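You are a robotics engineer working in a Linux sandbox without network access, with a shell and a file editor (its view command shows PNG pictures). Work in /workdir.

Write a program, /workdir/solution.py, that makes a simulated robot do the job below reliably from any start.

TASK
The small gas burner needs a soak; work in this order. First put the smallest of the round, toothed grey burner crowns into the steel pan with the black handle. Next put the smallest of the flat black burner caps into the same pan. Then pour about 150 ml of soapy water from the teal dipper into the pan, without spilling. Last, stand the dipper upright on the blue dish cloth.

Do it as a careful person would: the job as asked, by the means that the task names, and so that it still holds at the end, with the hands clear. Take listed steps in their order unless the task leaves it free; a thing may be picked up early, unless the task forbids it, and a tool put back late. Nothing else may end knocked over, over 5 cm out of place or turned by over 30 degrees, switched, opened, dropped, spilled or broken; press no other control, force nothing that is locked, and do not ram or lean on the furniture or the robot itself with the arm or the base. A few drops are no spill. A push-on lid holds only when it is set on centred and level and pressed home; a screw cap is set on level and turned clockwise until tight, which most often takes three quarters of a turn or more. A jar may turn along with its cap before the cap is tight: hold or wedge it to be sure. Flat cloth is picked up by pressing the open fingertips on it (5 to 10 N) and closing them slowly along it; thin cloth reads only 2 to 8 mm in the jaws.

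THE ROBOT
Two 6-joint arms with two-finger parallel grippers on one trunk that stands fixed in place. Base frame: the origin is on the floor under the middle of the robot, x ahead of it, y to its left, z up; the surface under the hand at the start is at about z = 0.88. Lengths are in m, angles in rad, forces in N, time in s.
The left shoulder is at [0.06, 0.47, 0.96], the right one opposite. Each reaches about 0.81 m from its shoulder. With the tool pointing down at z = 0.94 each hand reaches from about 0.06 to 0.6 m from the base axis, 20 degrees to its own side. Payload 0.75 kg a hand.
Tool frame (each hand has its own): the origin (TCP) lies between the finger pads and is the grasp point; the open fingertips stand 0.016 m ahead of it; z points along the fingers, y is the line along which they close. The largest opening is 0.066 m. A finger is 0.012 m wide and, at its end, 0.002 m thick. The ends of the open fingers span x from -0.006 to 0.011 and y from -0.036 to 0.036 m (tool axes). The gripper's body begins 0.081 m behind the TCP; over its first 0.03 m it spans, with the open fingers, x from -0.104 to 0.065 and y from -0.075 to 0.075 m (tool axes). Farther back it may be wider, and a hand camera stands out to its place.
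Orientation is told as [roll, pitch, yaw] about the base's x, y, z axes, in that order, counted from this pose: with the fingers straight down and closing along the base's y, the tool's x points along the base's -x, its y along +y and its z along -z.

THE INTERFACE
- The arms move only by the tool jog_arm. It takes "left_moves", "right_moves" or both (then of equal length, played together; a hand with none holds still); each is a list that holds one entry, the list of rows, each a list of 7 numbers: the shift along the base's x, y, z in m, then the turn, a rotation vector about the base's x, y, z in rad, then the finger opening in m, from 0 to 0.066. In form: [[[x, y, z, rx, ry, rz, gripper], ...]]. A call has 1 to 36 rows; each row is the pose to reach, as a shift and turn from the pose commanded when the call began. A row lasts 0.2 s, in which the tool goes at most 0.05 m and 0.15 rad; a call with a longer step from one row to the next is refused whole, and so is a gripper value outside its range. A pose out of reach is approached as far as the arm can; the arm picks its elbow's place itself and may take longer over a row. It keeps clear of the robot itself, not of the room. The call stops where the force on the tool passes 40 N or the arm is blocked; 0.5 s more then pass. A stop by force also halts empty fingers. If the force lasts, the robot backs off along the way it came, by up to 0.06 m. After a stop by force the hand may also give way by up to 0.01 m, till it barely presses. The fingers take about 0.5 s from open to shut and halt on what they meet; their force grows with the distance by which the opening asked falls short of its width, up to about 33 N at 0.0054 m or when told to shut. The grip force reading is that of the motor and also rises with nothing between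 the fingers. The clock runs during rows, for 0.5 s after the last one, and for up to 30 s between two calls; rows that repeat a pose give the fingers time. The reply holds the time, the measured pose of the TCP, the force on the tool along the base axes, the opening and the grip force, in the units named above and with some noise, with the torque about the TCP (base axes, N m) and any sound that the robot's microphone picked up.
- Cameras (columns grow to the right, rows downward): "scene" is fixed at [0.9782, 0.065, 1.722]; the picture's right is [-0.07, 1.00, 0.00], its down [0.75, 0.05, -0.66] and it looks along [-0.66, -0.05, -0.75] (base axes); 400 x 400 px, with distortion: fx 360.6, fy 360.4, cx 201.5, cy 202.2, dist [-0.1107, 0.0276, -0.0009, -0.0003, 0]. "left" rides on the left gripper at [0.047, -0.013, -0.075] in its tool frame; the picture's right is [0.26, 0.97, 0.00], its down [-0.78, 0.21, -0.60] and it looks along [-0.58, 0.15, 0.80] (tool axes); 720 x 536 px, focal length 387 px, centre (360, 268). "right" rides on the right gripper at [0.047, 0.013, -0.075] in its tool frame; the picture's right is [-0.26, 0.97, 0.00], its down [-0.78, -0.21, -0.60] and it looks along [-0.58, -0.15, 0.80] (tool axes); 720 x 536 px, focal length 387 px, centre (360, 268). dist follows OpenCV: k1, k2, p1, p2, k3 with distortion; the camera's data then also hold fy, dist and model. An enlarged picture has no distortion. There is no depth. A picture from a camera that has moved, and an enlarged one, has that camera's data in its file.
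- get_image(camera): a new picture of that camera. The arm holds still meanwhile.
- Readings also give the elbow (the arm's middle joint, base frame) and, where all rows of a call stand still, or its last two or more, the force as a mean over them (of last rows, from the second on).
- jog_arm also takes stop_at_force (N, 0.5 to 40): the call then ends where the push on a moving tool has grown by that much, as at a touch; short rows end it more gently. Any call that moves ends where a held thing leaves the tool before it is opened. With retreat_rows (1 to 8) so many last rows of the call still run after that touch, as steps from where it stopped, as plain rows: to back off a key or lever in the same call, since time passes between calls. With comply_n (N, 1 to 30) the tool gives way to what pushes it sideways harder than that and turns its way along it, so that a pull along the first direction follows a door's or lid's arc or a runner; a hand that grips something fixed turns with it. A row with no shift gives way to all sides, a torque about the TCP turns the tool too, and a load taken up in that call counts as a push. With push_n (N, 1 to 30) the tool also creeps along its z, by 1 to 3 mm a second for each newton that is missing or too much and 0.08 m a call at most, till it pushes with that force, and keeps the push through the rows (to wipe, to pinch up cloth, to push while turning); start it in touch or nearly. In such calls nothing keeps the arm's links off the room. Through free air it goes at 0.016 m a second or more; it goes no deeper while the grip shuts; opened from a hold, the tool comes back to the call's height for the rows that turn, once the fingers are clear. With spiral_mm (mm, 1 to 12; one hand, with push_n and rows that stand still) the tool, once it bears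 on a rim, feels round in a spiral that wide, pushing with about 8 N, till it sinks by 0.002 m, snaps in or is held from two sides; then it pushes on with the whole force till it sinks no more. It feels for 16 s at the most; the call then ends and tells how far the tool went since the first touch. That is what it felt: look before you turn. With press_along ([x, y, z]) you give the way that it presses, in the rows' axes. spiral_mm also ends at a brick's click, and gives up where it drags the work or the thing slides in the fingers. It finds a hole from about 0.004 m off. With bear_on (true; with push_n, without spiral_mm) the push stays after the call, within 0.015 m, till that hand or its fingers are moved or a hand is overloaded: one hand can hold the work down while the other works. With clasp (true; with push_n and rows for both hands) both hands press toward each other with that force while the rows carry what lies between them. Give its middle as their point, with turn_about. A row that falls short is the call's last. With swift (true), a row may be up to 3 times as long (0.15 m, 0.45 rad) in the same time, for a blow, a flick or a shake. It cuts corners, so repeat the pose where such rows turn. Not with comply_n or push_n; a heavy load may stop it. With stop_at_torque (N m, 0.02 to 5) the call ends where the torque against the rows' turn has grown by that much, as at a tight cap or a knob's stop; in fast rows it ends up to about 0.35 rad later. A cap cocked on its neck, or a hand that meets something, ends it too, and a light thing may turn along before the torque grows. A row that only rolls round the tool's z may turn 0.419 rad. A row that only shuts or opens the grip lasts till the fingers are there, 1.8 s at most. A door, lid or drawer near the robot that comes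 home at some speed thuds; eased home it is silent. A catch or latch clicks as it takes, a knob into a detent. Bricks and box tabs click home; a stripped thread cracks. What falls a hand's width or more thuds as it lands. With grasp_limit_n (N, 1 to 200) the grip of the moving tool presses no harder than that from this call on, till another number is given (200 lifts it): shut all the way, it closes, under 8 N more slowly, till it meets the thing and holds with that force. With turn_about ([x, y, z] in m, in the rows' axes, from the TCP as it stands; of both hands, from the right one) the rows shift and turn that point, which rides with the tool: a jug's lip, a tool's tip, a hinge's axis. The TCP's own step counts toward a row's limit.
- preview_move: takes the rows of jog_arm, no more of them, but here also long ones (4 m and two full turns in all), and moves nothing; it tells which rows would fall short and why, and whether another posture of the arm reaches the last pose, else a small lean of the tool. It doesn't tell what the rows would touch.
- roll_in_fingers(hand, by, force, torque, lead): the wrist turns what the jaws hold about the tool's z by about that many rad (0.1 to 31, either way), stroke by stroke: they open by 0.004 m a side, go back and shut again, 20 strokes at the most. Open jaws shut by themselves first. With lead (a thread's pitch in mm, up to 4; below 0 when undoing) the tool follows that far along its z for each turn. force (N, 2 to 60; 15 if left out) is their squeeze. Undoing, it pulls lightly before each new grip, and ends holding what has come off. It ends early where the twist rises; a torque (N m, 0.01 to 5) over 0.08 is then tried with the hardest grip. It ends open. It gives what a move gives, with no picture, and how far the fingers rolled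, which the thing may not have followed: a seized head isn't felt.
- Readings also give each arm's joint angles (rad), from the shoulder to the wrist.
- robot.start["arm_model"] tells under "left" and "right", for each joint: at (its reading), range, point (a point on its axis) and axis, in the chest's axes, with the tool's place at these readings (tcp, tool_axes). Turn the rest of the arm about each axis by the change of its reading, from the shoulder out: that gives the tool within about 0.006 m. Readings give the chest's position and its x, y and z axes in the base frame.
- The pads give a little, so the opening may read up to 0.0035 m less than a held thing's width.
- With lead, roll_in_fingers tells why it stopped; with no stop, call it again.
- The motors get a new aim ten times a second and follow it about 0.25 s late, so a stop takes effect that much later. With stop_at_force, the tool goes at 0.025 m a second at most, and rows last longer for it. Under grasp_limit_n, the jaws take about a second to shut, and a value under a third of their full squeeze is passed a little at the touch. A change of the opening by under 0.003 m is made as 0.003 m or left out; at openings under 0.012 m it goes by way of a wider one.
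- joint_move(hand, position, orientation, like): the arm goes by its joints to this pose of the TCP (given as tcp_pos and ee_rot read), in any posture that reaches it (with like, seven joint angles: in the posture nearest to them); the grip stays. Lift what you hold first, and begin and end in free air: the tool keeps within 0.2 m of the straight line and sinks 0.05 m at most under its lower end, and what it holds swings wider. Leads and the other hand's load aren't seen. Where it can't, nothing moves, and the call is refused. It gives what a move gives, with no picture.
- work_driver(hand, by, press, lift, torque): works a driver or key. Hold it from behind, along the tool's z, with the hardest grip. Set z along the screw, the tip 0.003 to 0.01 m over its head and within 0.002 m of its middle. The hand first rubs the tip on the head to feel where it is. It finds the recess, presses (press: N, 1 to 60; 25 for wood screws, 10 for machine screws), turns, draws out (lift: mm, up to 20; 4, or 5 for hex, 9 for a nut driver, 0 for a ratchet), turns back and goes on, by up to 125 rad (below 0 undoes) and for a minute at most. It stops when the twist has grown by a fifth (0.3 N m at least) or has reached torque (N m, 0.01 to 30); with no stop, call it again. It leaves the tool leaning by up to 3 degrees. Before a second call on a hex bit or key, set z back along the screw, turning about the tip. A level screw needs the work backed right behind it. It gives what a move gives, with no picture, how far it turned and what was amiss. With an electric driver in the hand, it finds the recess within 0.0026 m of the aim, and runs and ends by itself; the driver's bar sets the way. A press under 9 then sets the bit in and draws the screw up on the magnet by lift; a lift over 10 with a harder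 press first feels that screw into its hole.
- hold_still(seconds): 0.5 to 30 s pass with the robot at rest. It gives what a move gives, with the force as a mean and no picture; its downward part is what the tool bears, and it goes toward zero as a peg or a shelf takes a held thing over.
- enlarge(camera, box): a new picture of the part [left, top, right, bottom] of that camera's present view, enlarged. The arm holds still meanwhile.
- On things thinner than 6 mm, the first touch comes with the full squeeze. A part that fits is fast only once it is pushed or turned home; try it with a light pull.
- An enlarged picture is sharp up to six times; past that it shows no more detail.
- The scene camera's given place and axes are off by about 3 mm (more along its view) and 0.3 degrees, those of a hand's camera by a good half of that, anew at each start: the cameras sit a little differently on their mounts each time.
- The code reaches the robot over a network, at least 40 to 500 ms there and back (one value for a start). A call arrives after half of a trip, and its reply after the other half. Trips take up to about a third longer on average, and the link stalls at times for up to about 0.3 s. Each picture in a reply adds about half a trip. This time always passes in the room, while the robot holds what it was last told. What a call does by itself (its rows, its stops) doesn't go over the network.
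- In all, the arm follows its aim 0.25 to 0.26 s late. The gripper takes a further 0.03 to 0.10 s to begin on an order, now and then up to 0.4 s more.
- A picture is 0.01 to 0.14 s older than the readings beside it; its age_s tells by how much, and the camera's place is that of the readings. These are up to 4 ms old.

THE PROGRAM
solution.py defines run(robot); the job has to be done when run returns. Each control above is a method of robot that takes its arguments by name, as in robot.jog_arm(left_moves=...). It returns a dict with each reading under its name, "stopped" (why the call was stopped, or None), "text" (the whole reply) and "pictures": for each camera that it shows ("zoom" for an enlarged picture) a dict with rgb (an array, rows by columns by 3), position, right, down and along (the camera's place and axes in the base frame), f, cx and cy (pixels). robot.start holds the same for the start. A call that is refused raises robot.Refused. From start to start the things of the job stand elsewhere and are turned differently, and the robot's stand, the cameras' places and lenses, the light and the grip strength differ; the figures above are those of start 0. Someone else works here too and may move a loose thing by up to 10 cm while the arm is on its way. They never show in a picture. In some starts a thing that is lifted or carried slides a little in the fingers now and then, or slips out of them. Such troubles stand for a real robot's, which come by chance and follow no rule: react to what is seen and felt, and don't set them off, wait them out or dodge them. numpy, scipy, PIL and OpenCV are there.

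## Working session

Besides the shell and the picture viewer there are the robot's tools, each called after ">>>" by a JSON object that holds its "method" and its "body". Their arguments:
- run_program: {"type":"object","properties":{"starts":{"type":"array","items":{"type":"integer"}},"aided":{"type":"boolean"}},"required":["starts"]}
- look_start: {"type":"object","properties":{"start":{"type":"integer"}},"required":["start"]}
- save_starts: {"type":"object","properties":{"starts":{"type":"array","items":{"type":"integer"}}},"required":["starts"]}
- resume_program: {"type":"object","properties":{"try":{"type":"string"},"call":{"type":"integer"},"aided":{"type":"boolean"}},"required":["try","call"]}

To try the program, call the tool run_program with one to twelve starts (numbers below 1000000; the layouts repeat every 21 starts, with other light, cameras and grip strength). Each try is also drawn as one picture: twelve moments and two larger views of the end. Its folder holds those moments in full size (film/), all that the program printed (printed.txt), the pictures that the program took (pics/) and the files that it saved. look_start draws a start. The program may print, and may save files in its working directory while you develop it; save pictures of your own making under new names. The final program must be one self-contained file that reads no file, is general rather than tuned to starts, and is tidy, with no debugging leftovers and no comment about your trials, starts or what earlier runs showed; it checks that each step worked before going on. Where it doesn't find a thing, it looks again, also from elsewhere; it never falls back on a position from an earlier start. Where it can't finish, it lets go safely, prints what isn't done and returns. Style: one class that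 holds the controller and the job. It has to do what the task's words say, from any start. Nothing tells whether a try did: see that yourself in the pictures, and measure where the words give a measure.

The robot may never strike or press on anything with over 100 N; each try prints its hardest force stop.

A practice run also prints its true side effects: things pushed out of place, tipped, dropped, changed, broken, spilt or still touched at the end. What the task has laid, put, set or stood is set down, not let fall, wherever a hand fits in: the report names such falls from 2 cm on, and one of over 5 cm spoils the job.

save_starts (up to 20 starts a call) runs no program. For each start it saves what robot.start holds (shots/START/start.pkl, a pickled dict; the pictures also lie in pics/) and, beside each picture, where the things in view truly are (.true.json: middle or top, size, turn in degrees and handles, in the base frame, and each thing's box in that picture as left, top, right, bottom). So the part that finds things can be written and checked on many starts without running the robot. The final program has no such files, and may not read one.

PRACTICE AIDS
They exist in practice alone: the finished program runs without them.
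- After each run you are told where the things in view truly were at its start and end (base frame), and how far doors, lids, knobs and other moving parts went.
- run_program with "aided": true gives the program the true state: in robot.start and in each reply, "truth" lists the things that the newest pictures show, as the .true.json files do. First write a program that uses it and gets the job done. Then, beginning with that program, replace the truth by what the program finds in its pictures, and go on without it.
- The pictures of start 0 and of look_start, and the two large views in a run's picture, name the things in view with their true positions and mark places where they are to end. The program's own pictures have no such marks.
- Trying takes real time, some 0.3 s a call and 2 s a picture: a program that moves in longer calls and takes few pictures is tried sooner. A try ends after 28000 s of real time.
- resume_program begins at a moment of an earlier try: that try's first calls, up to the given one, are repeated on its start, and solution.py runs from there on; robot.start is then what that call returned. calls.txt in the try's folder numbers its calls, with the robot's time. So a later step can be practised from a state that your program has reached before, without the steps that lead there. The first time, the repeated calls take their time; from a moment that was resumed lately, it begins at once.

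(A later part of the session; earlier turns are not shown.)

```bash
cd /workdir/dev; sed -n 330,760p main.py
```

```text
def edge_offsets(image, pixels, normals, reach, signed):
    """How far along each normal the image falls off most steeply, and by how much it falls there."""
    steps = np.arange(-int(reach) - 3, int(reach) + 3.1, 0.5)
    profile = sample(image, pixels[:, None] + normals[:, None] * steps[:, None])
    fall = profile[:, :-6] - profile[:, 6:]
    if not signed:
        fall = cv2.GaussianBlur(np.abs(fall), (7, 1), 0)
    steps = steps[3:-3]
    best = np.argmax(fall * (1 - 0.4 * (steps / steps[-1]) ** 2), axis=1)
    height = fall[np.arange(len(fall)), best]
    weight = np.maximum(fall - 0.6 * height[:, None], 0) * (np.abs(steps - steps[best, None]) <= 2.5) + 1e-12
    return weight @ steps / weight.sum(1), height


def fit(view, kind, frame, spread, reach, pivot=(0, 0, 0)):
    """Moves a thing's outline onto the picture's edges, which lie within `reach` of it. `spread` tells how far
    it may shift and turn about its `pivot`. Returns its frame and the share of its visible outline that was found."""
    image = cv2.GaussianBlur(kind.image(view), (0, 0), 0.8)
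    size, spread, change = pixel_size(view, origin(frame)), np.array(spread), np.zeros(6)

    def moved(x):
        about = frame @ pose(pivot)
        return pose(origin(about) + x[:3] * spread[:3], turn(x[3:] * spread[3:]) @ about[:3, :3]) @ inv(pose(pivot))

    def misses(x):
        return ((project(view, apply(moved(x), points)) - edges) * normals).sum(1)[seen] * size

    def cost(x):
        miss = misses(x) / max(reach / 5, 0.5 * size)
        return np.r_[np.sign(miss) * np.sqrt(np.log1p(miss ** 2)) * 0.7, x]

    for reach in np.geomspace(reach, 0.0015, 5):
        points, pixels, normals = outline(view, moved(change), kind.parts)
        offsets, falls = edge_offsets(image, pixels, normals, max(reach / size, 1.5), kind.signed)
        edges = pixels + normals * offsets[:, None]
        seen = (falls > kind.contrast) & (sample(view.free, edges[None])[0] > 0.99)
        change = least_squares(cost, change, max_nfev=12).x
    visible = max(sample(view.free, pixels[None]).sum(), 0.6 * len(points))
    return moved(change), np.sum(np.abs(misses(change)) < max(0.0009, size)) / visible


# ------------------------------------------------------------------ the things

CROWN = Record(name='crown', gap=0.046, release=0.0525, radius=0.023, height=0.015, top=0.02, handle=None,
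               rim=0.012, pitch=0.25, tips=0.001, shortfall=0.002, scene_share=0.33, hand_share=0.54,
               image=darkness, signed=True, soft=0.04, contrast=0.06, tilt_error=1.0,
               parts=[(rings((0.0236, 0.012), (0.0236, 0.014), (0.0213, 0.02)), 60)])
CAP = Record(name='cap', gap=0.053, release=0.058, radius=0.0265, height=0.003, top=0.005, handle=None,
             rim=0.001, pitch=0.5, tips=-0.003, shortfall=0.008, scene_share=0.55, hand_share=0.55,
             image=darkness, signed=True, soft=0.04, contrast=0.1, tilt_error=0.02,
             parts=[(rings((0.0265, 0.0008), (0.0265, 0.0035), (0.0251, 0.005)), 60)])
PAN = Record(name='pan', radius=0.068, height=0.071, top=0.072, inside=0.064, outside=0.0655, floor=0.004,
             scene_share=0.48, hand_share=0.48,
             handle=np.array([[0.08, 0, 0.06], [0.21, 0, 0.087]]), handle_tone=-0.42,
             image=darkness, signed=False, soft=0.01, contrast=0.1, tilt_error=0.05,
             parts=[(np.vstack([rings((0.0682, 0.071)),
                                [[x, 40 * x * x - 0.076, 0.071] for x in (-0.008, 0, 0.008)]]), 100)])
DIPPER = Record(name='dipper', gap=0.02, radius=0.075, height=0.082, top=0.088, scene_share=0.35, hand_share=0.35,
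                handle=np.array([[0.08, 0, 0.078], [0.2, 0, 0.084]]), handle_tone=0.45,
                image=tealness, signed=True, soft=0.05, contrast=0.15, tilt_error=0.012,
                parts=[(rings((0.0752, 0.079), (0.0752, 0.082), (0.074, 0.083)), 100),
                       (rings((0.071, 0.078), (0.0563, 0.0025), (0.0538, 0)), 100),
                       (np.array([[x, side * width, z] for x, width, heights in
                                  ((0.08, 0.011, (0.0745, 0.0825)), (0.19, 0.0131, (0.0815, 0.0863)))
                                  for side in (-1, 1) for z in heights]), 60)])
KINDS = {kind.name: kind for kind in (CROWN, CAP, PAN, DIPPER)}
CLOTH_SIDE = 0.2
CLOTH_SHOWING = 0.7

# The hand takes the dipper's handle from its sides, leaning back so that the handle's end bears under the hand.
HANDLE_ROTATION = turn(UP * np.pi) @ turn([0, -0.5, 0]) @ TOOL_DOWN
HANDLE_GRIP = pose(np.array([0.11, 0, 0.082]) + 0.03 * HANDLE_ROTATION[:, 2], HANDLE_ROTATION)
SWING_GRIP = np.array([0.115, 0, 0.074])
GRIPPED = np.array([0.11, 0, 0.078])
BEARING = np.array([0.185, 0, 0.084])
DIPPER_BOWL = np.vstack([rings((0.056, 0), (0.062, 0.03), (0.076, 0.08), count=24), rings((0.03, 0), count=8)])
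DIPPER_BODY = np.vstack([DIPPER_BOWL, block(np.linspace(0.09, 0.207, 8), 0, 0.076)])
# A slow stream runs down the dipper's wall and leaves it at the foot, so foot and spout both go over the pan.
DIPPER_FOOT = np.array([0, -0.056, 0])
DIPPER_LIP = np.array([0, -0.085, 0.083])
FOOT_BEHIND = 0.024
CARRY_HEIGHT = 1.0
DRY_TILT = 0.2
# The water stands over the lip before it runs: about so many millilitres stay in beyond what a level allows.
HELD_BACK = 106.0
# Water is this share of the volume that the cone under its visible edge has.
FILLED_SHARE = 0.885


def water_below(tilt, point):
    """Millilitres that the dipper holds under a level through its own `point` when it is tilted to its spout."""
    heights = np.arange(0.0025, 0.085, 0.001)
    radii = 0.0545 + 0.19 * heights
    cut = np.clip((point[1] + (point[2] - heights) / np.tan(max(tilt, 0.03))) / radii, -1, 1)
    return FILLED_SHARE * 1000 * np.sum(radii ** 2 * (np.pi - np.arccos(cut) + cut * np.sqrt(1 - cut ** 2)))


def water_line(view, frame):
    """Height of the water over the dipper's foot at points round its wall; not numbers where it is hidden."""
    angles = np.radians(np.arange(-60, 241, 2.0))
    heights = np.arange(0.076, 0.025, -0.00025)
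    wall = apply(frame, heading(angles)[:, None] * (0.0545 + 0.19 * heights)[:, None] + UP * heights[:, None])
    colours = sample(cv2.GaussianBlur(view.rgb.astype(np.float32), (0, 0), 0.8), project(view, wall))
    teal = colours[..., 0] < 0.55 * colours[..., 1]
    dry = np.clip(np.argmin(teal, axis=1), 0, len(heights) - 1)
    rows = np.arange(len(angles))
    toward = origin(view.frame) - origin(frame)
    facing = heading(angles) @ frame[:3, :3].T @ toward / norm(toward[:2]) < -0.35
    below = colours[rows, np.minimum(dry + 20, len(heights) - 1)].mean(1)
    good = facing & (dry > 4) & (below > 0.45 * np.median(below[facing]))
    return np.where(good, (wall[rows, dry, 2] - origin(frame)[2]) / frame[2, 2], np.nan)


class Soak:
    """The controller of both arms and the job."""

    def __init__(self, robot):
        self.robot = robot
        self.left, self.right = self.describe('left'), self.describe('right')
        self.note(robot.start)
        self.scene = view_of(robot.start['pictures']['scene'])
        self.scene_shift = np.zeros(3)
        self.places, self.marks, self.decoys, self.cloth = {}, {}, [], None
        self.hold, self.toppled, self.poor_azimuths = None, 0, []
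        self.held_back, self.full, self.poured, self.tipped = HELD_BACK, None, 0.0, 0.0
        self.take_over(self.left)
        self.take_over(self.right)

    # -------------------------------------------------------------- arms

    def describe(self, name):
        start = self.robot.start
        model, chest = start['arm_model'][name], np.array(start['chest position'])
        home, limits, points, axes = (np.delete(model[key], 2, 0) for key in ('at', 'range', 'point', 'axis'))
        limits = limits + [STOP_ROOM, -STOP_ROOM]
        limits[2, 0] = max(limits[2, 0], STRAIGHTEST_ELBOW)
        tool = pose(model['tcp'] + chest, Rotation.from_matrix(np.transpose(model['tool_axes'])).as_matrix())
        rotation = Rotation.from_euler('xyz', start[name + '_ee_rot']).as_matrix() @ TOOL_DOWN
        mount = inv(pose(start[name + '_tcp_pos'], rotation)) @ view_of(start['pictures'][name]).frame
        return Record(name=name, home=home, limits=limits.T, points=points + chest,
                      axes=axes / norm(axes, axis=1)[:, None], tool=tool, mount=mount,
                      offsets=np.zeros(6), shift=np.zeros(3), mount_shift=np.zeros(3), sights=[],
                      asked=None, adrift=True, sag=np.zeros(6), slack=np.zeros(6),
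                      opening=OPEN, holding=None, taken=None, first_gap=None)

    def take_over(self, arm):
        """Aims the arm at its own readings, so that it is known what pose the rows of a call count from."""
        arm.asked, arm.adrift = arm.angles, False
        with suppress(self.robot.Refused):
            self.note(self.robot.joint_move(hand=arm.name, position=arm.position, orientation=arm.orientation,
                                            like=np.insert(arm.angles, 2, 0).tolist()))
        (arm.sag,), (play,) = give(arm, arm.angles[None])
        arm.slack = np.clip(arm.asked + arm.sag - arm.angles, -play, play)

    def note(self, reply):
        for arm in (self.left, self.right):
            arm.angles = np.delete(reply[arm.name + '_joint angles'], 2)
            arm.position, arm.orientation = reply[arm.name + '_tcp_pos'], reply[arm.name + '_ee_rot']
            arm.gap = reply[arm.name + '_finger_gap']

    def play(self, arm, rows):
        """Plays rows in one call. False if they fell short, which leaves it in doubt what the arm aims at."""
        reply = self.robot.jog_arm(**{arm.name + '_moves': [rows]})
        self.note(reply)
        stopped = bool(reply['stopped']) or 'out of reach' in reply['text']
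        arm.adrift |= stopped
        return not stopped

    def tool(self, arm):
        return true_tool(arm, arm.angles)[0]

    def jog(self, arm, path):
        """One call through rows of joint angles, with the joints' sag and play made up for.
        False if the arm was stopped."""
        before, lag, (sags, plays) = arm.angles, arm.asked - arm.angles, give(arm, path)
        side, anchor, aims = np.clip(arm.slack / plays[0], -1, 1), arm.angles, [arm.asked]
        for angles, sag, play in zip(path, sags, plays):
            moved = np.abs(angles - anchor) > 0.002
            side = np.where(moved, np.sign(angles - anchor), side)
            anchor = np.where(moved, angles, anchor)
            aim = angles + lag + (side * play - arm.slack) - (sag - arm.sag)
            aims.append(np.clip(aim, arm.limits[0] + 0.01, arm.limits[1] - 0.01))
        frames = chain(arm, np.array(aims + aims[-1:] * 2))[0]
        spins = turn_vector(frames[1:, :3, :3] @ frames[0, :3, :3].T)
        rows = np.c_[origin(frames[1:]) - origin(frames[0]), spins, np.full(len(spins), arm.opening)]
        stopped = not self.play(arm, rows.tolist())
        arm.asked = arm.angles if stopped else aims[-1]
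        (sag,), (play,) = give(arm, arm.angles[None])
        stuck = np.clip(arm.slack + (arm.asked - arm.angles - lag) + (sag - arm.sag), -play, play)
        arm.slack = np.where((np.abs(arm.angles - before) > 0.002) & (not stopped), side * play, stuck)
        arm.sag = sag
        self.check_load(arm)
        return not stopped

    @staticmethod
    def check_load(arm):
        if arm.holding and arm.gap < 0.004:
            kind, arm.holding = arm.holding, None
            raise RuntimeError(f'the {kind.name} slipped out of the hand')

    def glide(self, arm, path, speed):
        """Goes along a path of joint angles, easing in and out. False if the arm was stopped."""
        path = np.clip(np.vstack([arm.angles, path]), arm.limits[0] + 0.02, arm.limits[1] - 0.02)
        frames = chain(arm, path)[0]
        shifts = norm(np.diff(origin(frames), axis=0), axis=1)
        spins = norm(turn_vector(frames[1:, :3, :3] @ frames[:-1, :3, :3].transpose(0, 2, 1)), axis=1)
        way = np.r_[0, np.cumsum(np.maximum(shifts / 0.018, spins / 0.06) / speed + 1e-9)]
        calls = int(way[-1] // 32) + 1
        share = np.linspace(0, 1, int(way[-1] / calls) + 3)[1:]
        stops = (np.arange(calls)[:, None] + share ** 2 * (3 - 2 * share)) * way[-1] / calls
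        return all(self.jog(arm, np.stack([np.interp(row, way, joint) for joint in path.T], -1)) for row in stops)

    def follow(self, arm, path, speed=1.0):
        """Goes to the end of a path. A stretched arm's own friction can stop it; it then goes on more slowly."""
        if margin(arm, path[-1]) < -0.15 or np.isnan(path).any():
            raise RuntimeError(f'the {arm.name} arm does not reach there')
        for slower in (1, 2, 3):
            if self.glide(arm, path, speed / slower):
                return
            if arm.angles[2] > BENT_ELBOW:
                break
            path = path[np.argmin(norm(path - arm.angles, axis=1)):]
        raise RuntimeError(f'the {arm.name} arm was stopped')

    def move(self, arm, frame, speed=1.0, within=None):
        """Goes straight to the frame, and once or twice more if it comes to rest over `within` off it."""
        for _ in range(3):
            self.follow(arm, continuous(arm.angles[5], solve(arm, between(self.tool(arm), frame, 12))), speed)
            miss = inv(frame) @ self.tool(arm)
            if within is None or max(norm(origin(miss)), 0.1 * norm(turn_vector(miss[:3, :3]))) < within:
                return

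    def lift(self, arm, shifts, speed, within=None):
        """Shifts the hand by the first of the shifts that the arm makes with ease."""
        lifted = pose(shifts) @ self.tool(arm)
        self.move(arm, lifted[np.argmax(np.minimum(margin(arm, solve(arm, lifted)), 0.08))], speed, within)

    def travel(self, arm, frame):
        """Goes to the frame by way of a height that clears everything on the table."""
        stops = [arm.angles]
        for end in (self.tool(arm), frame):
            lifts = np.linspace(max(0, TRAVEL_HEIGHT - end[2, 3]), 0, 8)
            angles = solve(arm, pose(lifts[:, None] * UP) @ end)
            stops += list(angles[margin(arm, angles) > 0.05][:1])
        stops.append(solve(arm, frame)[0])
        self.follow(arm, np.vstack([np.linspace(a, b, 12) for a, b in zip(stops, stops[1:])]))
        if arm.adrift:
            self.take_over(arm)

    @staticmethod
    def before(arm, frame, back):
        """The tool's frame `back` before the given one, pitched and twisted no more than the joints need."""
        changes = block(0, np.arange(10) * -0.05, np.arange(-5, 6) * 0.05)
        frames = frame @ pose(rotation=turn(changes @ HANDLE_ROTATION)) @ pose(-UP * back)
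        score = 20 * np.minimum(margin(arm, solve(arm, frames)), 0.05) - norm(changes, axis=1)
        return frames[np.argmax(score)]

    def withdraw(self, arm):
        """Draws a hand that is down among the things back along its fingers."""
        if self.tool(arm)[2, 3] < 0.97 and arm.holding is not DIPPER:
            self.move(arm, self.before(arm, self.tool(arm), 0.1), 0.5)

    def grip(self, arm, opening):
        arm.opening, arm.holding = float(np.clip(opening, 0, OPEN)), None
        self.play(arm, [[0, 0, 0, 0, 0, 0, arm.opening]] * 5)

    def grasp(self, arm, kind, place):
        """Shuts the fingers on the thing that stands at the place."""
        self.grip(arm, 0)
        if abs(arm.gap - kind.gap) > 0.009:
            self.grip(arm, OPEN)
            raise RuntimeError(f'the fingers missed the {kind.name}')
        arm.holding, arm.taken, arm.first_gap = kind, place, arm.gap
        self.hold = inv(self.tool(arm)) @ place
        del self.places[kind.name]

    def wait(self, seconds):
        self.note(self.robot.hold_still(seconds=seconds))

    def park(self, arm):
        """Takes the hand out of the scene camera's way."""
        rest = pose([0.26, arm.points[1][1], 1.13], TOOL_DOWN)
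        if arm.holding is DIPPER:
            self.carry(standing((0.4, 0.22), 2.4, CARRY_HEIGHT))
        elif norm(origin(self.tool(arm)) - origin(rest)) > 0.04:
            self.travel(arm, rest)

    def clearance(self, points, ignore=(), in_pan=False):
        """How far each cloud of points stays from the things on the table."""
        gaps = [np.ones(points.shape[:-1])]
        for name, frame in self.places.items():
            kind, local = KINDS[name], apply(inv(frame), points)
            if name in ignore:
                continue
            radius = norm(local[..., :2], axis=-1)
            beside = kind.inside - radius if in_pan and kind is PAN else radius - kind.radius - 0.004
            above = local[..., 2] - kind.top
            inside = np.minimum(np.maximum(beside, above), 0)
            gaps.append(np.hypot(np.maximum(beside, 0), np.maximum(above, 0)) + inside)
            if kind.handle is not None:
                root, end = kind.handle
                along = np.clip((local[..., :1] - root[0]) / (end[0] - root[0]), 0, 1)
                gaps.append(norm(local - root - along * (end - root), axis=-1) - 0.012)
        return np.min(gaps, axis=(0, -1))

    # -------------------------------------------------------------- seeing

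    def scene_view(self, picture):
        view = view_of(picture)
        view.frame = pose(self.scene_shift) @ view.frame
        for arm in (self.left, self.right):
            for part in hand_parts(arm.gap):
                cover(view, apply(self.tool(arm), part), 3)
        return view

    def overview(self):
        return self.scene_view(self.robot.get_image(camera='scene')['pictures']['scene'])

    def zoom(self, point, half):
        """An enlarged picture from the scene camera of what lies within `half` of the point."""
        size = self.scene.rgb.shape[0]
        width = int(np.clip(2 * half / pixel_size(self.scene, point), size / 6, size))
        corner = np.clip(project(self.scene, point) - width / 2, 0, size - width).astype(int).tolist()
        reply = self.robot.enlarge(camera='scene', box=corner + [corner[0] + width, corner[1] + width])
        return self.scene_view(reply['pictures']['zoom'])

    def camera(self, arm):
        return self.tool(arm) @ pose(arm.mount_shift) @ arm.mount

    def hand_view(self, arm):
        view = view_of(self.robot.get_image(camera=arm.name)['pictures'][arm.name])
        view.frame = self.camera(arm)
        for side in (-1, 1):
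            cover(view, apply(self.tool(arm), finger(arm.gap, side)), 12)
        return view

    def spot(self, view, kind, near, half, spread, least_share, height=TABLE):
        """The frame of the thing of this kind that the picture shows best within `half` of `near`,
        or None if less than `least_share` of its outline shows."""
        known, best = self.places.get(kind.name), None
        lowered = Record(**{**vars(view), 'frame': pose(UP * (TABLE - height)) @ view.frame})
        guesses = []
        for place in candidates(lowered, kind, near, half)[:4]:
            direction, clear = (0.0, 1.0) if kind.handle is None else handle_direction(view, kind, place)
            if clear > 0.4:
                guesses.append((onto_teeth(lowered, kind, place) if kind is CROWN else place, direction))
            elif known is not None and apart(known, pose(place)) < 0.025:
                guesses.append((place, yaw_of(known)))
        if known is not None and apart(known, pose(near)) < 0.01:
            guesses.append((origin(known), yaw_of(known)))
        for place, direction in guesses:
            frame, share = fit(view, kind, standing(place, direction, height), spread, 0.005)
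            if share > least_share and self.passes_for(view, kind, frame, height == TABLE):
                best, least_share = frame, share + 0.02
        return best

    def passes_for(self, view, kind, frame, on_table):
        """Whether what has the outline of a thing of this kind also has its looks, and is not ruled out."""
        if any(other is kind and apart(frame, place) < 1.5 * kind.radius for other, place in self.decoys):
            return False
        if kind is PAN:
            return 'pan' in self.places and apart(self.places['pan'], frame) < 0.12 or is_steel(view, frame)
        return kind is DIPPER or top_matches(view, kind, frame) and (not on_table or stands_free(view, frame))

    def look_for(self, kind, near, half):
        """Looks with the scene camera; what it finds also serves the hands as a landmark."""
        size = 0.03 if kind.handle is None else 0.16
        view = self.zoom(np.r_[near[:2], TABLE + kind.top / 2], max(half, 0.03) + size)
        if self.left.holding:
            cover(view, apply(self.dipper(), DIPPER_BOWL), 3)
        frame = self.spot(view, kind, near, half, (0.01, 0.01, 1e-6, 1e-6, 1e-6, 0.05), kind.scene_share)
        if frame is not None:
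            mark = self.marks.get(kind.name)
            if mark is None or norm(mark.place - origin(frame)) > 0.004:
                self.marks[kind.name] = Record(place=origin(frame), error=0.004 if kind is CROWN else 0.002)
            self.places[kind.name] = frame
        return frame is not None

    def has_left(self, kind, place, within):
        """Whether the thing was last seen over `within` off the place; for the dipper, a turn counts too."""
        now = self.places[kind.name]
        return apart(place, now) > within or kind is DIPPER and abs(wrap(yaw_of(now) - yaw_of(place))) > 0.15

    def check_place(self, kind, within):
        """Breaks off if the scene camera shows that the thing has been moved."""
        place = self.places[kind.name]
        if self.look_for(kind, origin(place), 0.12) and self.has_left(kind, place, within):
            raise RuntimeError(f'the {kind.name} is not where it was')
        self.places[kind.name] = place

    def find(self, kind):
        """Finds a thing wherever it stands: at its last place, in the whole scene, and else with a hand."""
        known = self.places.get(kind.name)
        if known is not None and self.look_for(kind, origin(known), 0.02):
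            return
        self.park(self.left)
        self.park(self.right)
        everywhere = np.array([0.5, 0, TABLE]), 0.6
        for middle, half in (everywhere if known is None else (origin(known), 0.2), everywhere):
            places = candidates(self.overview(), kind, middle, half)
            places = [place for place in places if 0.17 < place[0] < 0.75 and not self.in_pan(place, kind)]
            if any(self.look_for(kind, place, kind.radius) for place in places[:8]):
                return
        arm = self.left if kind is DIPPER else self.right
        likeliest = origin(self.places.get(kind.name, self.places.get('pan', pose(middle))))
        if any(self.sight(arm, kind, place, 0.15) for place in self.sweep(arm, likeliest)):
            return
        if kind.handle is None:
            self.places.pop(kind.name, None)
        self.decoys.clear()
        raise RuntimeError(f'the {kind.name} is nowhere to be seen')

    def in_pan(self, place, kind):
        return kind is not PAN and 'pan' in self.places and norm((place - origin(self.places['pan']))[:2]) < PAN.radius

    def sweep(self, arm, likeliest):
        """Points the hand's camera at one part of the table after the other, the likeliest first."""
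        bearings = np.sign(-arm.points[1][1]) * np.array([0.1, 0.5, 0.9, 1.2])
        places = origin(standing(arm.points[1])) + np.vstack([reach * heading(bearings) for reach in (0.3, 0.48)])
        for place in sorted([origin(standing(likeliest)), *places], key=lambda place: norm(place - likeliest)):
            if self.peer(arm, place, 0.22):
                yield place

    def peer(self, arm, point, distance, twist=0.0, lean=0.2):
        """Brings the hand where its camera sees the point between the fingertips. False if it cannot."""
        outward = bearing(arm.points[1], point)
        leans = lean + np.arange(0, 0.7, 0.1)
        rotations = turn(UP * outward) @ turn(leans[:, None] * [0, -1, 0]) @ turn(UP * twist) @ TOOL_DOWN
        frames = pose(point - rotations @ [0.03 - 0.4 * distance, 0, distance], rotations)
```

```bash
cd /workdir/dev; sed -n 760,1110p main.py
```

```text
        frames = pose(point - rotations @ [0.03 - 0.4 * distance, 0, distance], rotations)
        good = margin(arm, solve(arm, frames)) > 0.1
        if good.any():
            self.travel(arm, frames[np.argmax(good)])
        return good.any()

    def sight(self, arm, kind, near=None, half=0.12):
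        """Looks for a thing with the hand's camera, and learns from it how the arm's readings err."""
        sure = len(arm.sights) >= 3
        tilt = 0.02 if sure or kind is CROWN else 0.07
        spread = (0.01, 0.01, 0.004 if sure else 0.015, tilt, tilt, 0.05)
        view, near = self.hand_view(arm), origin(self.places[kind.name]) if near is None else near
        frame = self.spot(view, kind, near, half, spread, kind.hand_share)
        if frame is None or self.in_pan(origin(frame), kind):
            return False
        mark = self.marks.get(kind.name)
        if mark is None or norm((mark.place - origin(frame))[:2]) > (0.012 if sure else 0.06):
            mark = self.marks[kind.name] = Record(place=origin(standing(origin(frame))), error=0.03)
        seen = inv(view.frame) @ frame
        arm.sights.append(Record(angles=arm.angles, seen=seen, mark=mark, kind=kind))
        self.calibrate(arm)
        frame = self.camera(arm) @ seen
        self.places[kind.name] = standing(origin(frame), yaw_of(frame), (frame[2, 3] + TABLE) / 2)
        return True

    def look_down(self, kind, twist):
        """Brings the right hand's camera over a thing. False if it does not show the thing there."""
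        arm = self.right
        return self.peer(arm, origin(self.places[kind.name]), 0.2, twist, 0.15) and self.sight(arm, kind)

    def confirm(self, kind):
        """Rules out the place of a thing unless the right hand sees it there too."""
        if not any(self.look_down(kind, twist) for twist in (0.0, 1.2)):
            self.decoys.append((kind, self.places.pop(kind.name)))
            raise RuntimeError(f'the hand does not see the {kind.name} where it was thought to be')

    @staticmethod
    def calibrate(arm):
        """Fits the offsets of the arm's joints, foot and camera to all that its camera has seen."""
        marks = list({id(sight.mark): sight.mark for sight in arm.sights}.values())
        which = [[id(mark) for mark in marks].index(id(sight.mark)) for sight in arm.sights]
        angles, seen = (np.array([getattr(sight, key) for sight in arm.sights]) for key in ('angles', 'seen'))
        middles = np.array([pose(UP * sight.kind.height) for sight in arm.sights])
        errors = 0.001 + 0.004 * norm(origin(seen), axis=1)[:, None]
        tilt_errors = np.array([[sight.kind.tilt_error] for sight in arm.sights])
        spread = np.r_[0.015, 0.015, 0.015, 0.05, 0.05, 0.02, 0.01, 0.01, 0.004, [0.0015] * 3]

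        def cost(x):
            arm.offsets, arm.shift, arm.mount_shift = np.split(x[:12] * spread, [6, 9])
            places = np.array([mark.place + np.r_[shift * mark.error, 0]
                               for mark, shift in zip(marks, x[12:].reshape(-1, 2))])
            found = true_tool(arm, angles) @ pose(arm.mount_shift) @ arm.mount @ seen @ middles
            misses = (origin(found) - origin(middles) - places[which]) / errors
            return np.r_[x, misses.ravel(), (found[:, :2, 2] / tilt_errors).ravel()]

        cost(least_squares(cost, np.zeros(12 + 2 * len(marks)), loss='soft_l1', f_scale=1.5).x)

    def learn_arm(self, arm, kind, distance):
        """Looks at a thing from three sides, so that the arm's error is known before the hand goes near."""
        for twist, lean, more in ((0.0, 0.2, 0.05), (1.1, 0.4, 0.0), (-1.1, 0.1, 0.02)):
            if self.peer(arm, origin(self.places[kind.name]) + UP * kind.height, distance + more, twist, lean):
                self.sight(arm, kind)

    def range_scene(self):
        """Corrects the scene camera's distance by the size at which it shows the standing dipper."""
        if not self.look_for(DIPPER, origin(self.places['dipper']), 0.02):
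            return
        place = self.places['dipper']
        view = self.zoom(origin(place) + UP * 0.05, 0.115)
        frame, share = fit(view, DIPPER, place, (0.02, 0.02, 0.02, 1e-6, 1e-6, 0.02), 0.003)
        if share > 0.6:
            self.scene_shift = self.scene_shift + origin(place) - origin(frame)
            self.marks.clear()

    def see_cloth(self, view):
        """Corrects the middle of the blue cloth as far as the picture calls for. Returns the share of it that shows."""
        step = 0.004
        cover(view, apply(self.dipper() if self.left.holding else self.places['dipper'], DIPPER_BOWL), 2)
        cover(view, apply(self.places['pan'], rings((PAN.radius, 0), (PAN.radius, PAN.top))), 2)
        cells = level_grid((0.55, 0), TABLE, 0.55, step)
        colours, free = sample(view.rgb, project(view, cells)), sample(view.free, project(view, cells))
        shade = colours.mean(2) * free
        white = np.median(colours[shade > np.percentile(shade[shade > 0], 60)], axis=0)
        red, green, blue = np.moveaxis(colours / white, 2, 0)
        bluish = (red < 0.72 * blue) & (red > 0.45 * blue) & (green < 0.93 * blue) & (blue > 0.3)
        votes = np.float32(free * np.where(bluish, 1, -0.3 * (red > 0.5)))
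        around, yaws = level_grid((0, 0), 0, 0.148, step), np.arange(16) * np.pi / 32
        squares = [np.float32(np.abs(around @ turn(UP * yaw)).max(-1) < CLOTH_SIDE / 2) for yaw in yaws]
        score = np.max([cv2.filter2D(votes, -1, square / square.sum()) for square in squares], axis=0)
        best = np.argmax(score if self.cloth is None else score - 0.8 * norm(cells - self.cloth, axis=-1))
        if score.flat[best] > 0.15:
            self.cloth = cells.reshape(-1, 3)[best]
        return score.flat[best]

    def find_cloth(self):
        """Finds the cloth, with the left hand's camera if the scene camera shows too little of it."""
        arm = self.left
        self.park(arm)
        if self.see_cloth(self.overview()) < CLOTH_SHOWING:
            self.learn_arm(arm, DIPPER, 0.17)
            for _ in self.sweep(arm, origin(self.places['dipper']) if self.cloth is None else self.cloth):
                if self.see_cloth(self.hand_view(arm)) > CLOTH_SHOWING:
                    break
            self.park(arm)
        if self.cloth is None:
            raise RuntimeError('the cloth is nowhere to be seen')

    # -------------------------------------------------------------- crown and cap

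    def plan_pinch(self, kind):
        """The tool's frame for taking a part from the table, with level fingertips clear of its neighbours."""
        arm, place = self.right, origin(self.places[kind.name])
        yaws, pitches, _ = block(np.arange(-12, 12) * np.pi / 12, np.arange(-5, 6) * 0.125, 0).T
        rotations = turn(yaws[:, None] * UP) @ turn(pitches[:, None] * [0, 1, 0]) @ TOOL_DOWN
        lowest = np.sign(-rotations[:, 2, 0].round(3))
        tips = np.c_[0.002 + 0.004 * lowest, 0 * lowest, 0 * lowest + 0.016]
        frames = pose(place + UP * kind.tips, rotations) @ pose(-tips)
        angles = solve(arm, frames)
        reach = np.minimum(margin(arm, angles), margin(arm, solve(arm, pose(UP * 0.11) @ frames)))
        room = self.clearance(apply(frames, HAND), ignore=[kind.name])
        score = 30 * np.minimum(room, 0.03) + 3 * np.minimum(reach, 0.2) - np.abs(np.abs(pitches) - kind.pitch)
        score -= 0.05 * np.abs(np.nan_to_num(angles[:, 5])) + 0.5 * (pitches < 0)
        best = np.argmax(np.where(reach > 0.03, score, -np.inf))
        if reach[best] <= 0.03 or room[best] < -0.003:
            raise RuntimeError(f'the hand cannot get at the {kind.name}')
        return inv(pose(place)) @ frames[best]

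    def close_in(self, arm, kind, aim, backs):
        """Goes down to a thing step by step, seeing after each step that it is still there."""
        self.travel(arm, aim(self.places[kind.name], backs[0]))
        for back in backs:
            place = self.places[kind.name]
            self.move(arm, aim(place, back), 0.5, 0.003)
            seen = self.sight(arm, kind) or self.look_for(kind, origin(place), 0.02)
            if not seen or self.has_left(kind, place, 0.015):
                raise RuntimeError(f'the {kind.name} is not where it was')

    def pick(self, kind):
        """Takes the part and lifts it just off the table."""
        arm = self.right
        self.grip(arm, OPEN)
        self.find(PAN)
        self.find(kind)
        self.confirm(kind)
        pinch = self.plan_pinch(kind)

        def aim(place, back=0.0):
            return pose(origin(place) + UP * back) @ pinch

        self.close_in(arm, kind, aim, (0.11, 0.06, kind.top + 0.012 - kind.tips))
        place = self.places[kind.name]
        self.move(arm, aim(place, kind.top + 0.008 - kind.tips), 0.3, 0.0012)
        with suppress(RuntimeError):
            self.move(arm, aim(place), 0.3)
            if self.tool(arm)[2, 3] - aim(place)[2, 3] > kind.shortfall:
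                self.move(arm, aim(place), 0.3)
        self.grasp(arm, kind, standing(origin(self.tool(arm) @ inv(pinch))))
        pan = self.places['pan']
        away = max(0, 0.145 - apart(pan, place)) * heading(bearing(origin(pan), origin(place)))
        self.lift(arm, UP * SKIM_HEIGHT + np.array([[1], [0.5], [0]]) * away, 0.6)

    def load(self):
        """Points of the right hand's fingers and of the part in them, in the tool's frame."""
        kind = self.right.holding
        part = rings((kind.radius, kind.rim), (0.01, 0), count=24)
        return np.vstack([fingers(kind.release), apply(self.hold, part)])

    def room_for_load(self, frames):
        """How far the right hand and its part stay from the things, whether they are outside the pan or in it."""
        points = apply(frames, self.load())
        return np.minimum(np.maximum(self.clearance(points), self.clearance(points, in_pan=True)),
                          self.clearance(apply(frames, PALM)))

    def low_way(self, goal, skim=SKIM_HEIGHT):
        """Joint angles that turn the hand and take it to the goal, with its part no higher than the things
        in the way demand, for a part that slips should not fall far. Also returns how many of them stay low."""
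        arm, end = self.right, solve(self.right, goal)[0]
        if np.isnan(end).any():
            raise RuntimeError('the right arm does not reach there')
        stops = [arm.angles, np.r_[arm.angles[:5], end[5]], end]
        frames = true_tool(arm, np.vstack([np.linspace(a, b, 25) for a, b in zip(stops, stops[1:])]))
        frames[:, 2, 3] += TABLE - apply(frames, self.load())[..., 2].min(1)
        heights = np.arange(skim, 0.14, 0.005)[:, None]
        tight = self.room_for_load(pose(heights * UP)[:, None] @ frames) < 0.017
        heights = maximum_filter1d(np.maximum(tight * (heights + 0.005), skim).max(0), 5)
        path = np.vstack([solve(arm, pose(heights[:, None] * UP) @ frames), end])
        reached = margin(arm, path) > -0.02
        return continuous(arm.angles[5], path[reached]), np.argmax(np.r_[heights, 1][reached] > skim + 0.012)

    def plan_propping(self):
        """The tool's frames before and at the place where the cap in the hand stands on its edge against the pan's
        outer wall, or None if the hand cannot bring it there."""
        arm, pan, pitch = self.right, origin(self.places['pan']), np.arcsin(self.hold[0, 2])
        tilted = pose(rotation=turn([0, max(pitch - PROPPED_TILT, -0.8), 0]) @ TOOL_DOWN)
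        cap = apply(tilted @ self.hold, CAP.parts[0][0])
        tilted[:3, 3] = -PAN.outside - 0.002 - cap[:, 0].max(), 0, -cap[:, 2].min()
        sides = np.arange(-8, 9) * 0.2
        around = pose(np.r_[pan[:2], TABLE], turn((bearing(arm.points[1], pan) + sides[:, None]) * UP))
        frames = np.stack([around @ pose((-0.04, 0, 0.015)) @ tilted, around @ tilted], 1)
        angles = solve(arm, frames).reshape(-1, 2, 6)
        reach, room = margin(arm, angles).min(1), self.clearance(apply(frames, PALM)).min(1)
        good = (reach > 0.08) & (room > 0.01) & (pitch > 0.3)
        score = 5 * np.minimum(reach, 0.3) + 30 * np.minimum(room, 0.025) - 0.2 * np.abs(sides)
        score += np.minimum(angles[:, 1, 4], BENT_WRIST) - 5 * norm(origin(frames[:, 0] - self.tool(arm)), axis=1)
        return frames[np.argmax(np.where(good, score, -np.inf))] if good.any() else None

    def take_deeper(self):
        """The flat cap comes off the table by the very fingertips. To hold it safely over the pan's rim,
        the hand props it against the pan and takes it anew, unless it will not stay standing there."""
        arm, taken, frames = self.right, self.right.taken, self.plan_propping()
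        if frames is None or self.toppled > 1:
            return
        before, propped = frames
        self.follow(arm, self.low_way(before, 0.015)[0], 1.2)
        self.check_place(PAN, 0.006)
        self.move(arm, pose(0.2 * (origin(before) - origin(propped))) @ propped, 0.4, 0.002)
        self.move(arm, propped, 0.3, 0.0015)
        place = propped @ self.hold
        self.places['cap'] = standing(origin(place))
        self.toppled += 1
        self.grip(arm, CAP.release)
        self.move(arm, propped @ pose(origin(self.hold @ pose(UP * CAP.height)) - DEEP_HOLD), 0.3, 0.002)
        self.grasp(arm, CAP, place)
        arm.taken, self.toppled = taken, 0
        self.move(arm, before, 0.6)

    def plan_setting(self):
        """The tool's frame for letting a part go low in the pan. The crown goes in the middle and the cap is leant
        on it, so that the water gets under both. The hand leans, so that its widening fingers pass the rim."""
        arm, pan = self.right, origin(self.places['pan']) * [1, 1, 0]
        outward = bearing(arm.points[1], pan)
        spins, leans, _ = block(outward + np.arange(-11, 12) * np.pi / 12, np.arange(10) * 0.075, 0).T
        rotations = turn((spins[:, None] + np.pi) * UP) @ turn(leans[:, None] * [0, 1, 0]) @ TOOL_DOWN
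        turned = pose(-rotations @ origin(self.hold) * [1, 1, 0], rotations)
        turned[:, 2, 3] = TABLE + PAN.floor - apply(turned, self.load())[..., 2].min(1)
        offsets, heights, _ = block(np.arange(9) * 0.004, (0.003, 0.008, 0.014, 0.021), 0).T
        spots = offsets[:, None, None] * heading(spins) + heights[:, None, None] * UP
        frames = (pose(pan + spots) @ turned).reshape(-1, 4, 4)
        parts = frames @ self.hold
        stretch = norm(apply(frames @ inv(arm.tool), arm.points[4:5])[:, 0] - arm.points[1], axis=1)
        score = 3 * np.minimum(self.room_for_load(frames), 0.002) - np.maximum(stretch - EASY_REACH, 0)
        score += 0.03 * parts[:, 2, 2] - parts[:, 2, 3] - 0.1 * stretch
        if 'crown' in self.places:
            score -= 2 * np.abs(norm((origin(parts) - origin(self.places['crown']))[:, :2], axis=1) - LEANING)
        else:
            score -= 0.4 * norm((origin(parts) - pan)[:, :2], axis=1)
        for batch in np.array_split(frames[np.argsort(-score)], 40):
            reach = np.minimum(margin(arm, solve(arm, batch)), margin(arm, solve(arm, self.over_pan(batch))))
            if reach.max() > 0.08:
                return batch[np.argmax(reach > 0.08)]
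        raise RuntimeError('the hand cannot get into the pan')

    def over_pan(self, setting):
        return pose(UP * 0.1 + 0.03 * heading(bearing(origin(self.places['pan']), self.right.points[1]))) @ setting

    def set_in_pan(self, kind):
        """Carries the part up to the pan, over its rim and down into it, and lets it go there."""
        arm, setting = self.right, self.plan_setting()
        to_middle = (origin(self.places['pan']) - origin(setting @ self.hold)) * [1, 1, 0]
        path, low = self.low_way(pose(0.7 * to_middle + UP * 0.02) @ setting)
        self.follow(arm, path[:max(low, 1)], 1.4)
        if kind is CAP and abs(arm.gap - arm.first_gap) > 0.002:
            raise RuntimeError('the cap has slid in the hand')
        self.check_place(PAN, 0.006)
        self.follow(arm, path[low:])
        self.move(arm, pose(UP * 0.015) @ setting, 0.5, 0.002)
        self.move(arm, setting, 0.3, 0.003)
        if self.tool(arm)[2, 3] - setting[2, 3] > 0.018:
            raise RuntimeError(f'the {kind.name} does not get down into the pan')
        self.places[kind.name] = standing(origin(self.tool(arm) @ self.hold), height=TABLE + PAN.floor)
        self.grip(arm, kind.release)
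        self.move(arm, self.over_pan(setting), 0.4)

    def put_back(self):
        """Sets the part in the right hand down where it was taken from."""
        arm, place = self.right, self.right.taken @ inv(self.hold)
        place[2, 3] += TABLE - apply(place, self.load())[:, 2].min()
        self.follow(arm, self.low_way(pose(UP * SKIM_HEIGHT) @ place)[0])
        self.move(arm, pose(UP * 0.002) @ place, 0.3)
        self.places[arm.holding.name] = arm.taken
        self.grip(arm, OPEN)

    def lies_in_pan(self, kind):
        """Looks into the pan for the part, from another side if need be."""
        arm, expected = self.right, self.places.pop(kind.name, None)
        self.grip(arm, OPEN)
        for twist in (0.0, 1.2, -1.2):
            if self.look_down(PAN, twist):
                view, pan, spread = self.hand_view(arm), self.places['pan'], (0.01, 0.01, 0.008, 0.15, 0.15, 0.05)
                look_through(view, apply(pan, rings((PAN.inside - 0.002, PAN.top))))
                frame = self.spot(view, kind, origin(pan), 0.045, spread, 0.8 * kind.hand_share, TABLE + PAN.floor)
                if frame is not None and self.in_pan(origin(frame), kind):
                    seen = standing(origin(frame), height=TABLE + PAN.floor)
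                    self.places[kind.name] = seen if expected is None or apart(expected, seen) > 0.008 else expected
                    return True
        return False

    def put_in_pan(self, kind):
        if self.right.holding is not kind:
            if kind.name not in self.places and self.lies_in_pan(kind):
                return
            self.pick(kind)
            if kind is CAP:
                self.take_deeper()
        self.set_in_pan(kind)
        if not self.lies_in_pan(kind):
            raise RuntimeError(f'the {kind.name} is not to be seen in the pan')

    # -------------------------------------------------------------- the dipper

    def ease(self, places):
        """How readily the hand takes and lifts the dipper at each of the places; below zero it cannot."""
        arm, grips = self.left, places @ HANDLE_GRIP
        reach = np.minimum(margin(arm, solve(arm, grips)), margin(arm, solve(arm, pose(UP * SKIM_HEIGHT) @ grips)))
        hand = apply(grips, HAND)
        room, depth = self.clearance(hand, ignore=['dipper', 'crown', 'cap']), np.maximum(places[:, 0, 3], BARE_DEPTH)
        return np.minimum(reach - 0.03, 10 * np.minimum(room - 0.005, depth + 0.03 - hand[..., 0].max(-1)))

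    def plan_swing(self):
        """A grip on the handle from above, and the least turn and shift on the table that make the dipper easy
        to take. The latter are given as changes of its frame."""
        arm, place, share = self.left, self.places['dipper'], np.linspace(0, 1, 12)[:, None]
        inward = heading(bearing(origin(place), arm.points[1]) - yaw_of(place))
        spins, pulls, _ = block(np.arange(-8, 9) * 0.3, (0, 0.03, 0.06), 0).T
        ways = np.array([pose(share * pull * inward, turn(share * spin * UP)) for spin, pull in zip(spins, pulls)])
        body = apply(place @ ways, DIPPER_BODY)
        score = 10 * np.minimum(self.ease(place @ ways[:, -1]), 0.2) - 0.3 * np.abs(spins) - 5 * pulls
        score += 100 * np.minimum(self.clearance(body, ignore=['dipper', 'crown', 'cap']).min(1), 0.012)
        score -= 100 * np.maximum(body[..., 0].max((1, 2)) - max(body[0, 0, :, 0].max(), BARE_DEPTH), 0)
        score -= 100 * np.maximum(TABLE_EDGE + 0.05 - origin(place @ ways[:, -1])[:, 0], 0)
        way = ways[np.argmax(score)]
        flips, leans, _ = block((0, np.pi), np.arange(-4, 5) * 0.1, 0).T
        grips = pose(SWING_GRIP, turn(leans[:, None] * [0, 1, 0]) @ turn(flips[:, None] * UP) @ TOOL_DOWN)
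        frames = np.concatenate([[pose(UP * 0.06) @ place], place @ way]) @ grips[:, None]
        angles = solve(arm, frames).reshape(len(grips), -1, 6)
        reach = margin(arm, continuous(angles[:, :1, 5], angles)).min(1)
        best = np.argmax(np.minimum(reach, 0.25) - 0.2 * np.abs(leans))
        if reach[best] < 0:
            raise RuntimeError('the hand cannot get at the dipper')
        return grips[best], way

    def swing_dipper(self):
        """Turns a dipper whose handle points an awkward way, without lifting it."""
        arm, (grip, way) = self.left, self.plan_swing()
        self.close_in(arm, DIPPER, lambda place, back: pose(UP * back) @ place @ grip, (0.06, 0.035))
        place = self.places['dipper']
        self.move(arm, place @ grip, 0.4, 0.002)
        self.grip(arm, 0)
        try:
            if abs(arm.gap - DIPPER.gap) < 0.009:
                self.follow(arm, continuous(arm.angles[5], solve(arm, pose(UP * 0.001) @ place @ way @ grip)), 0.3)
```

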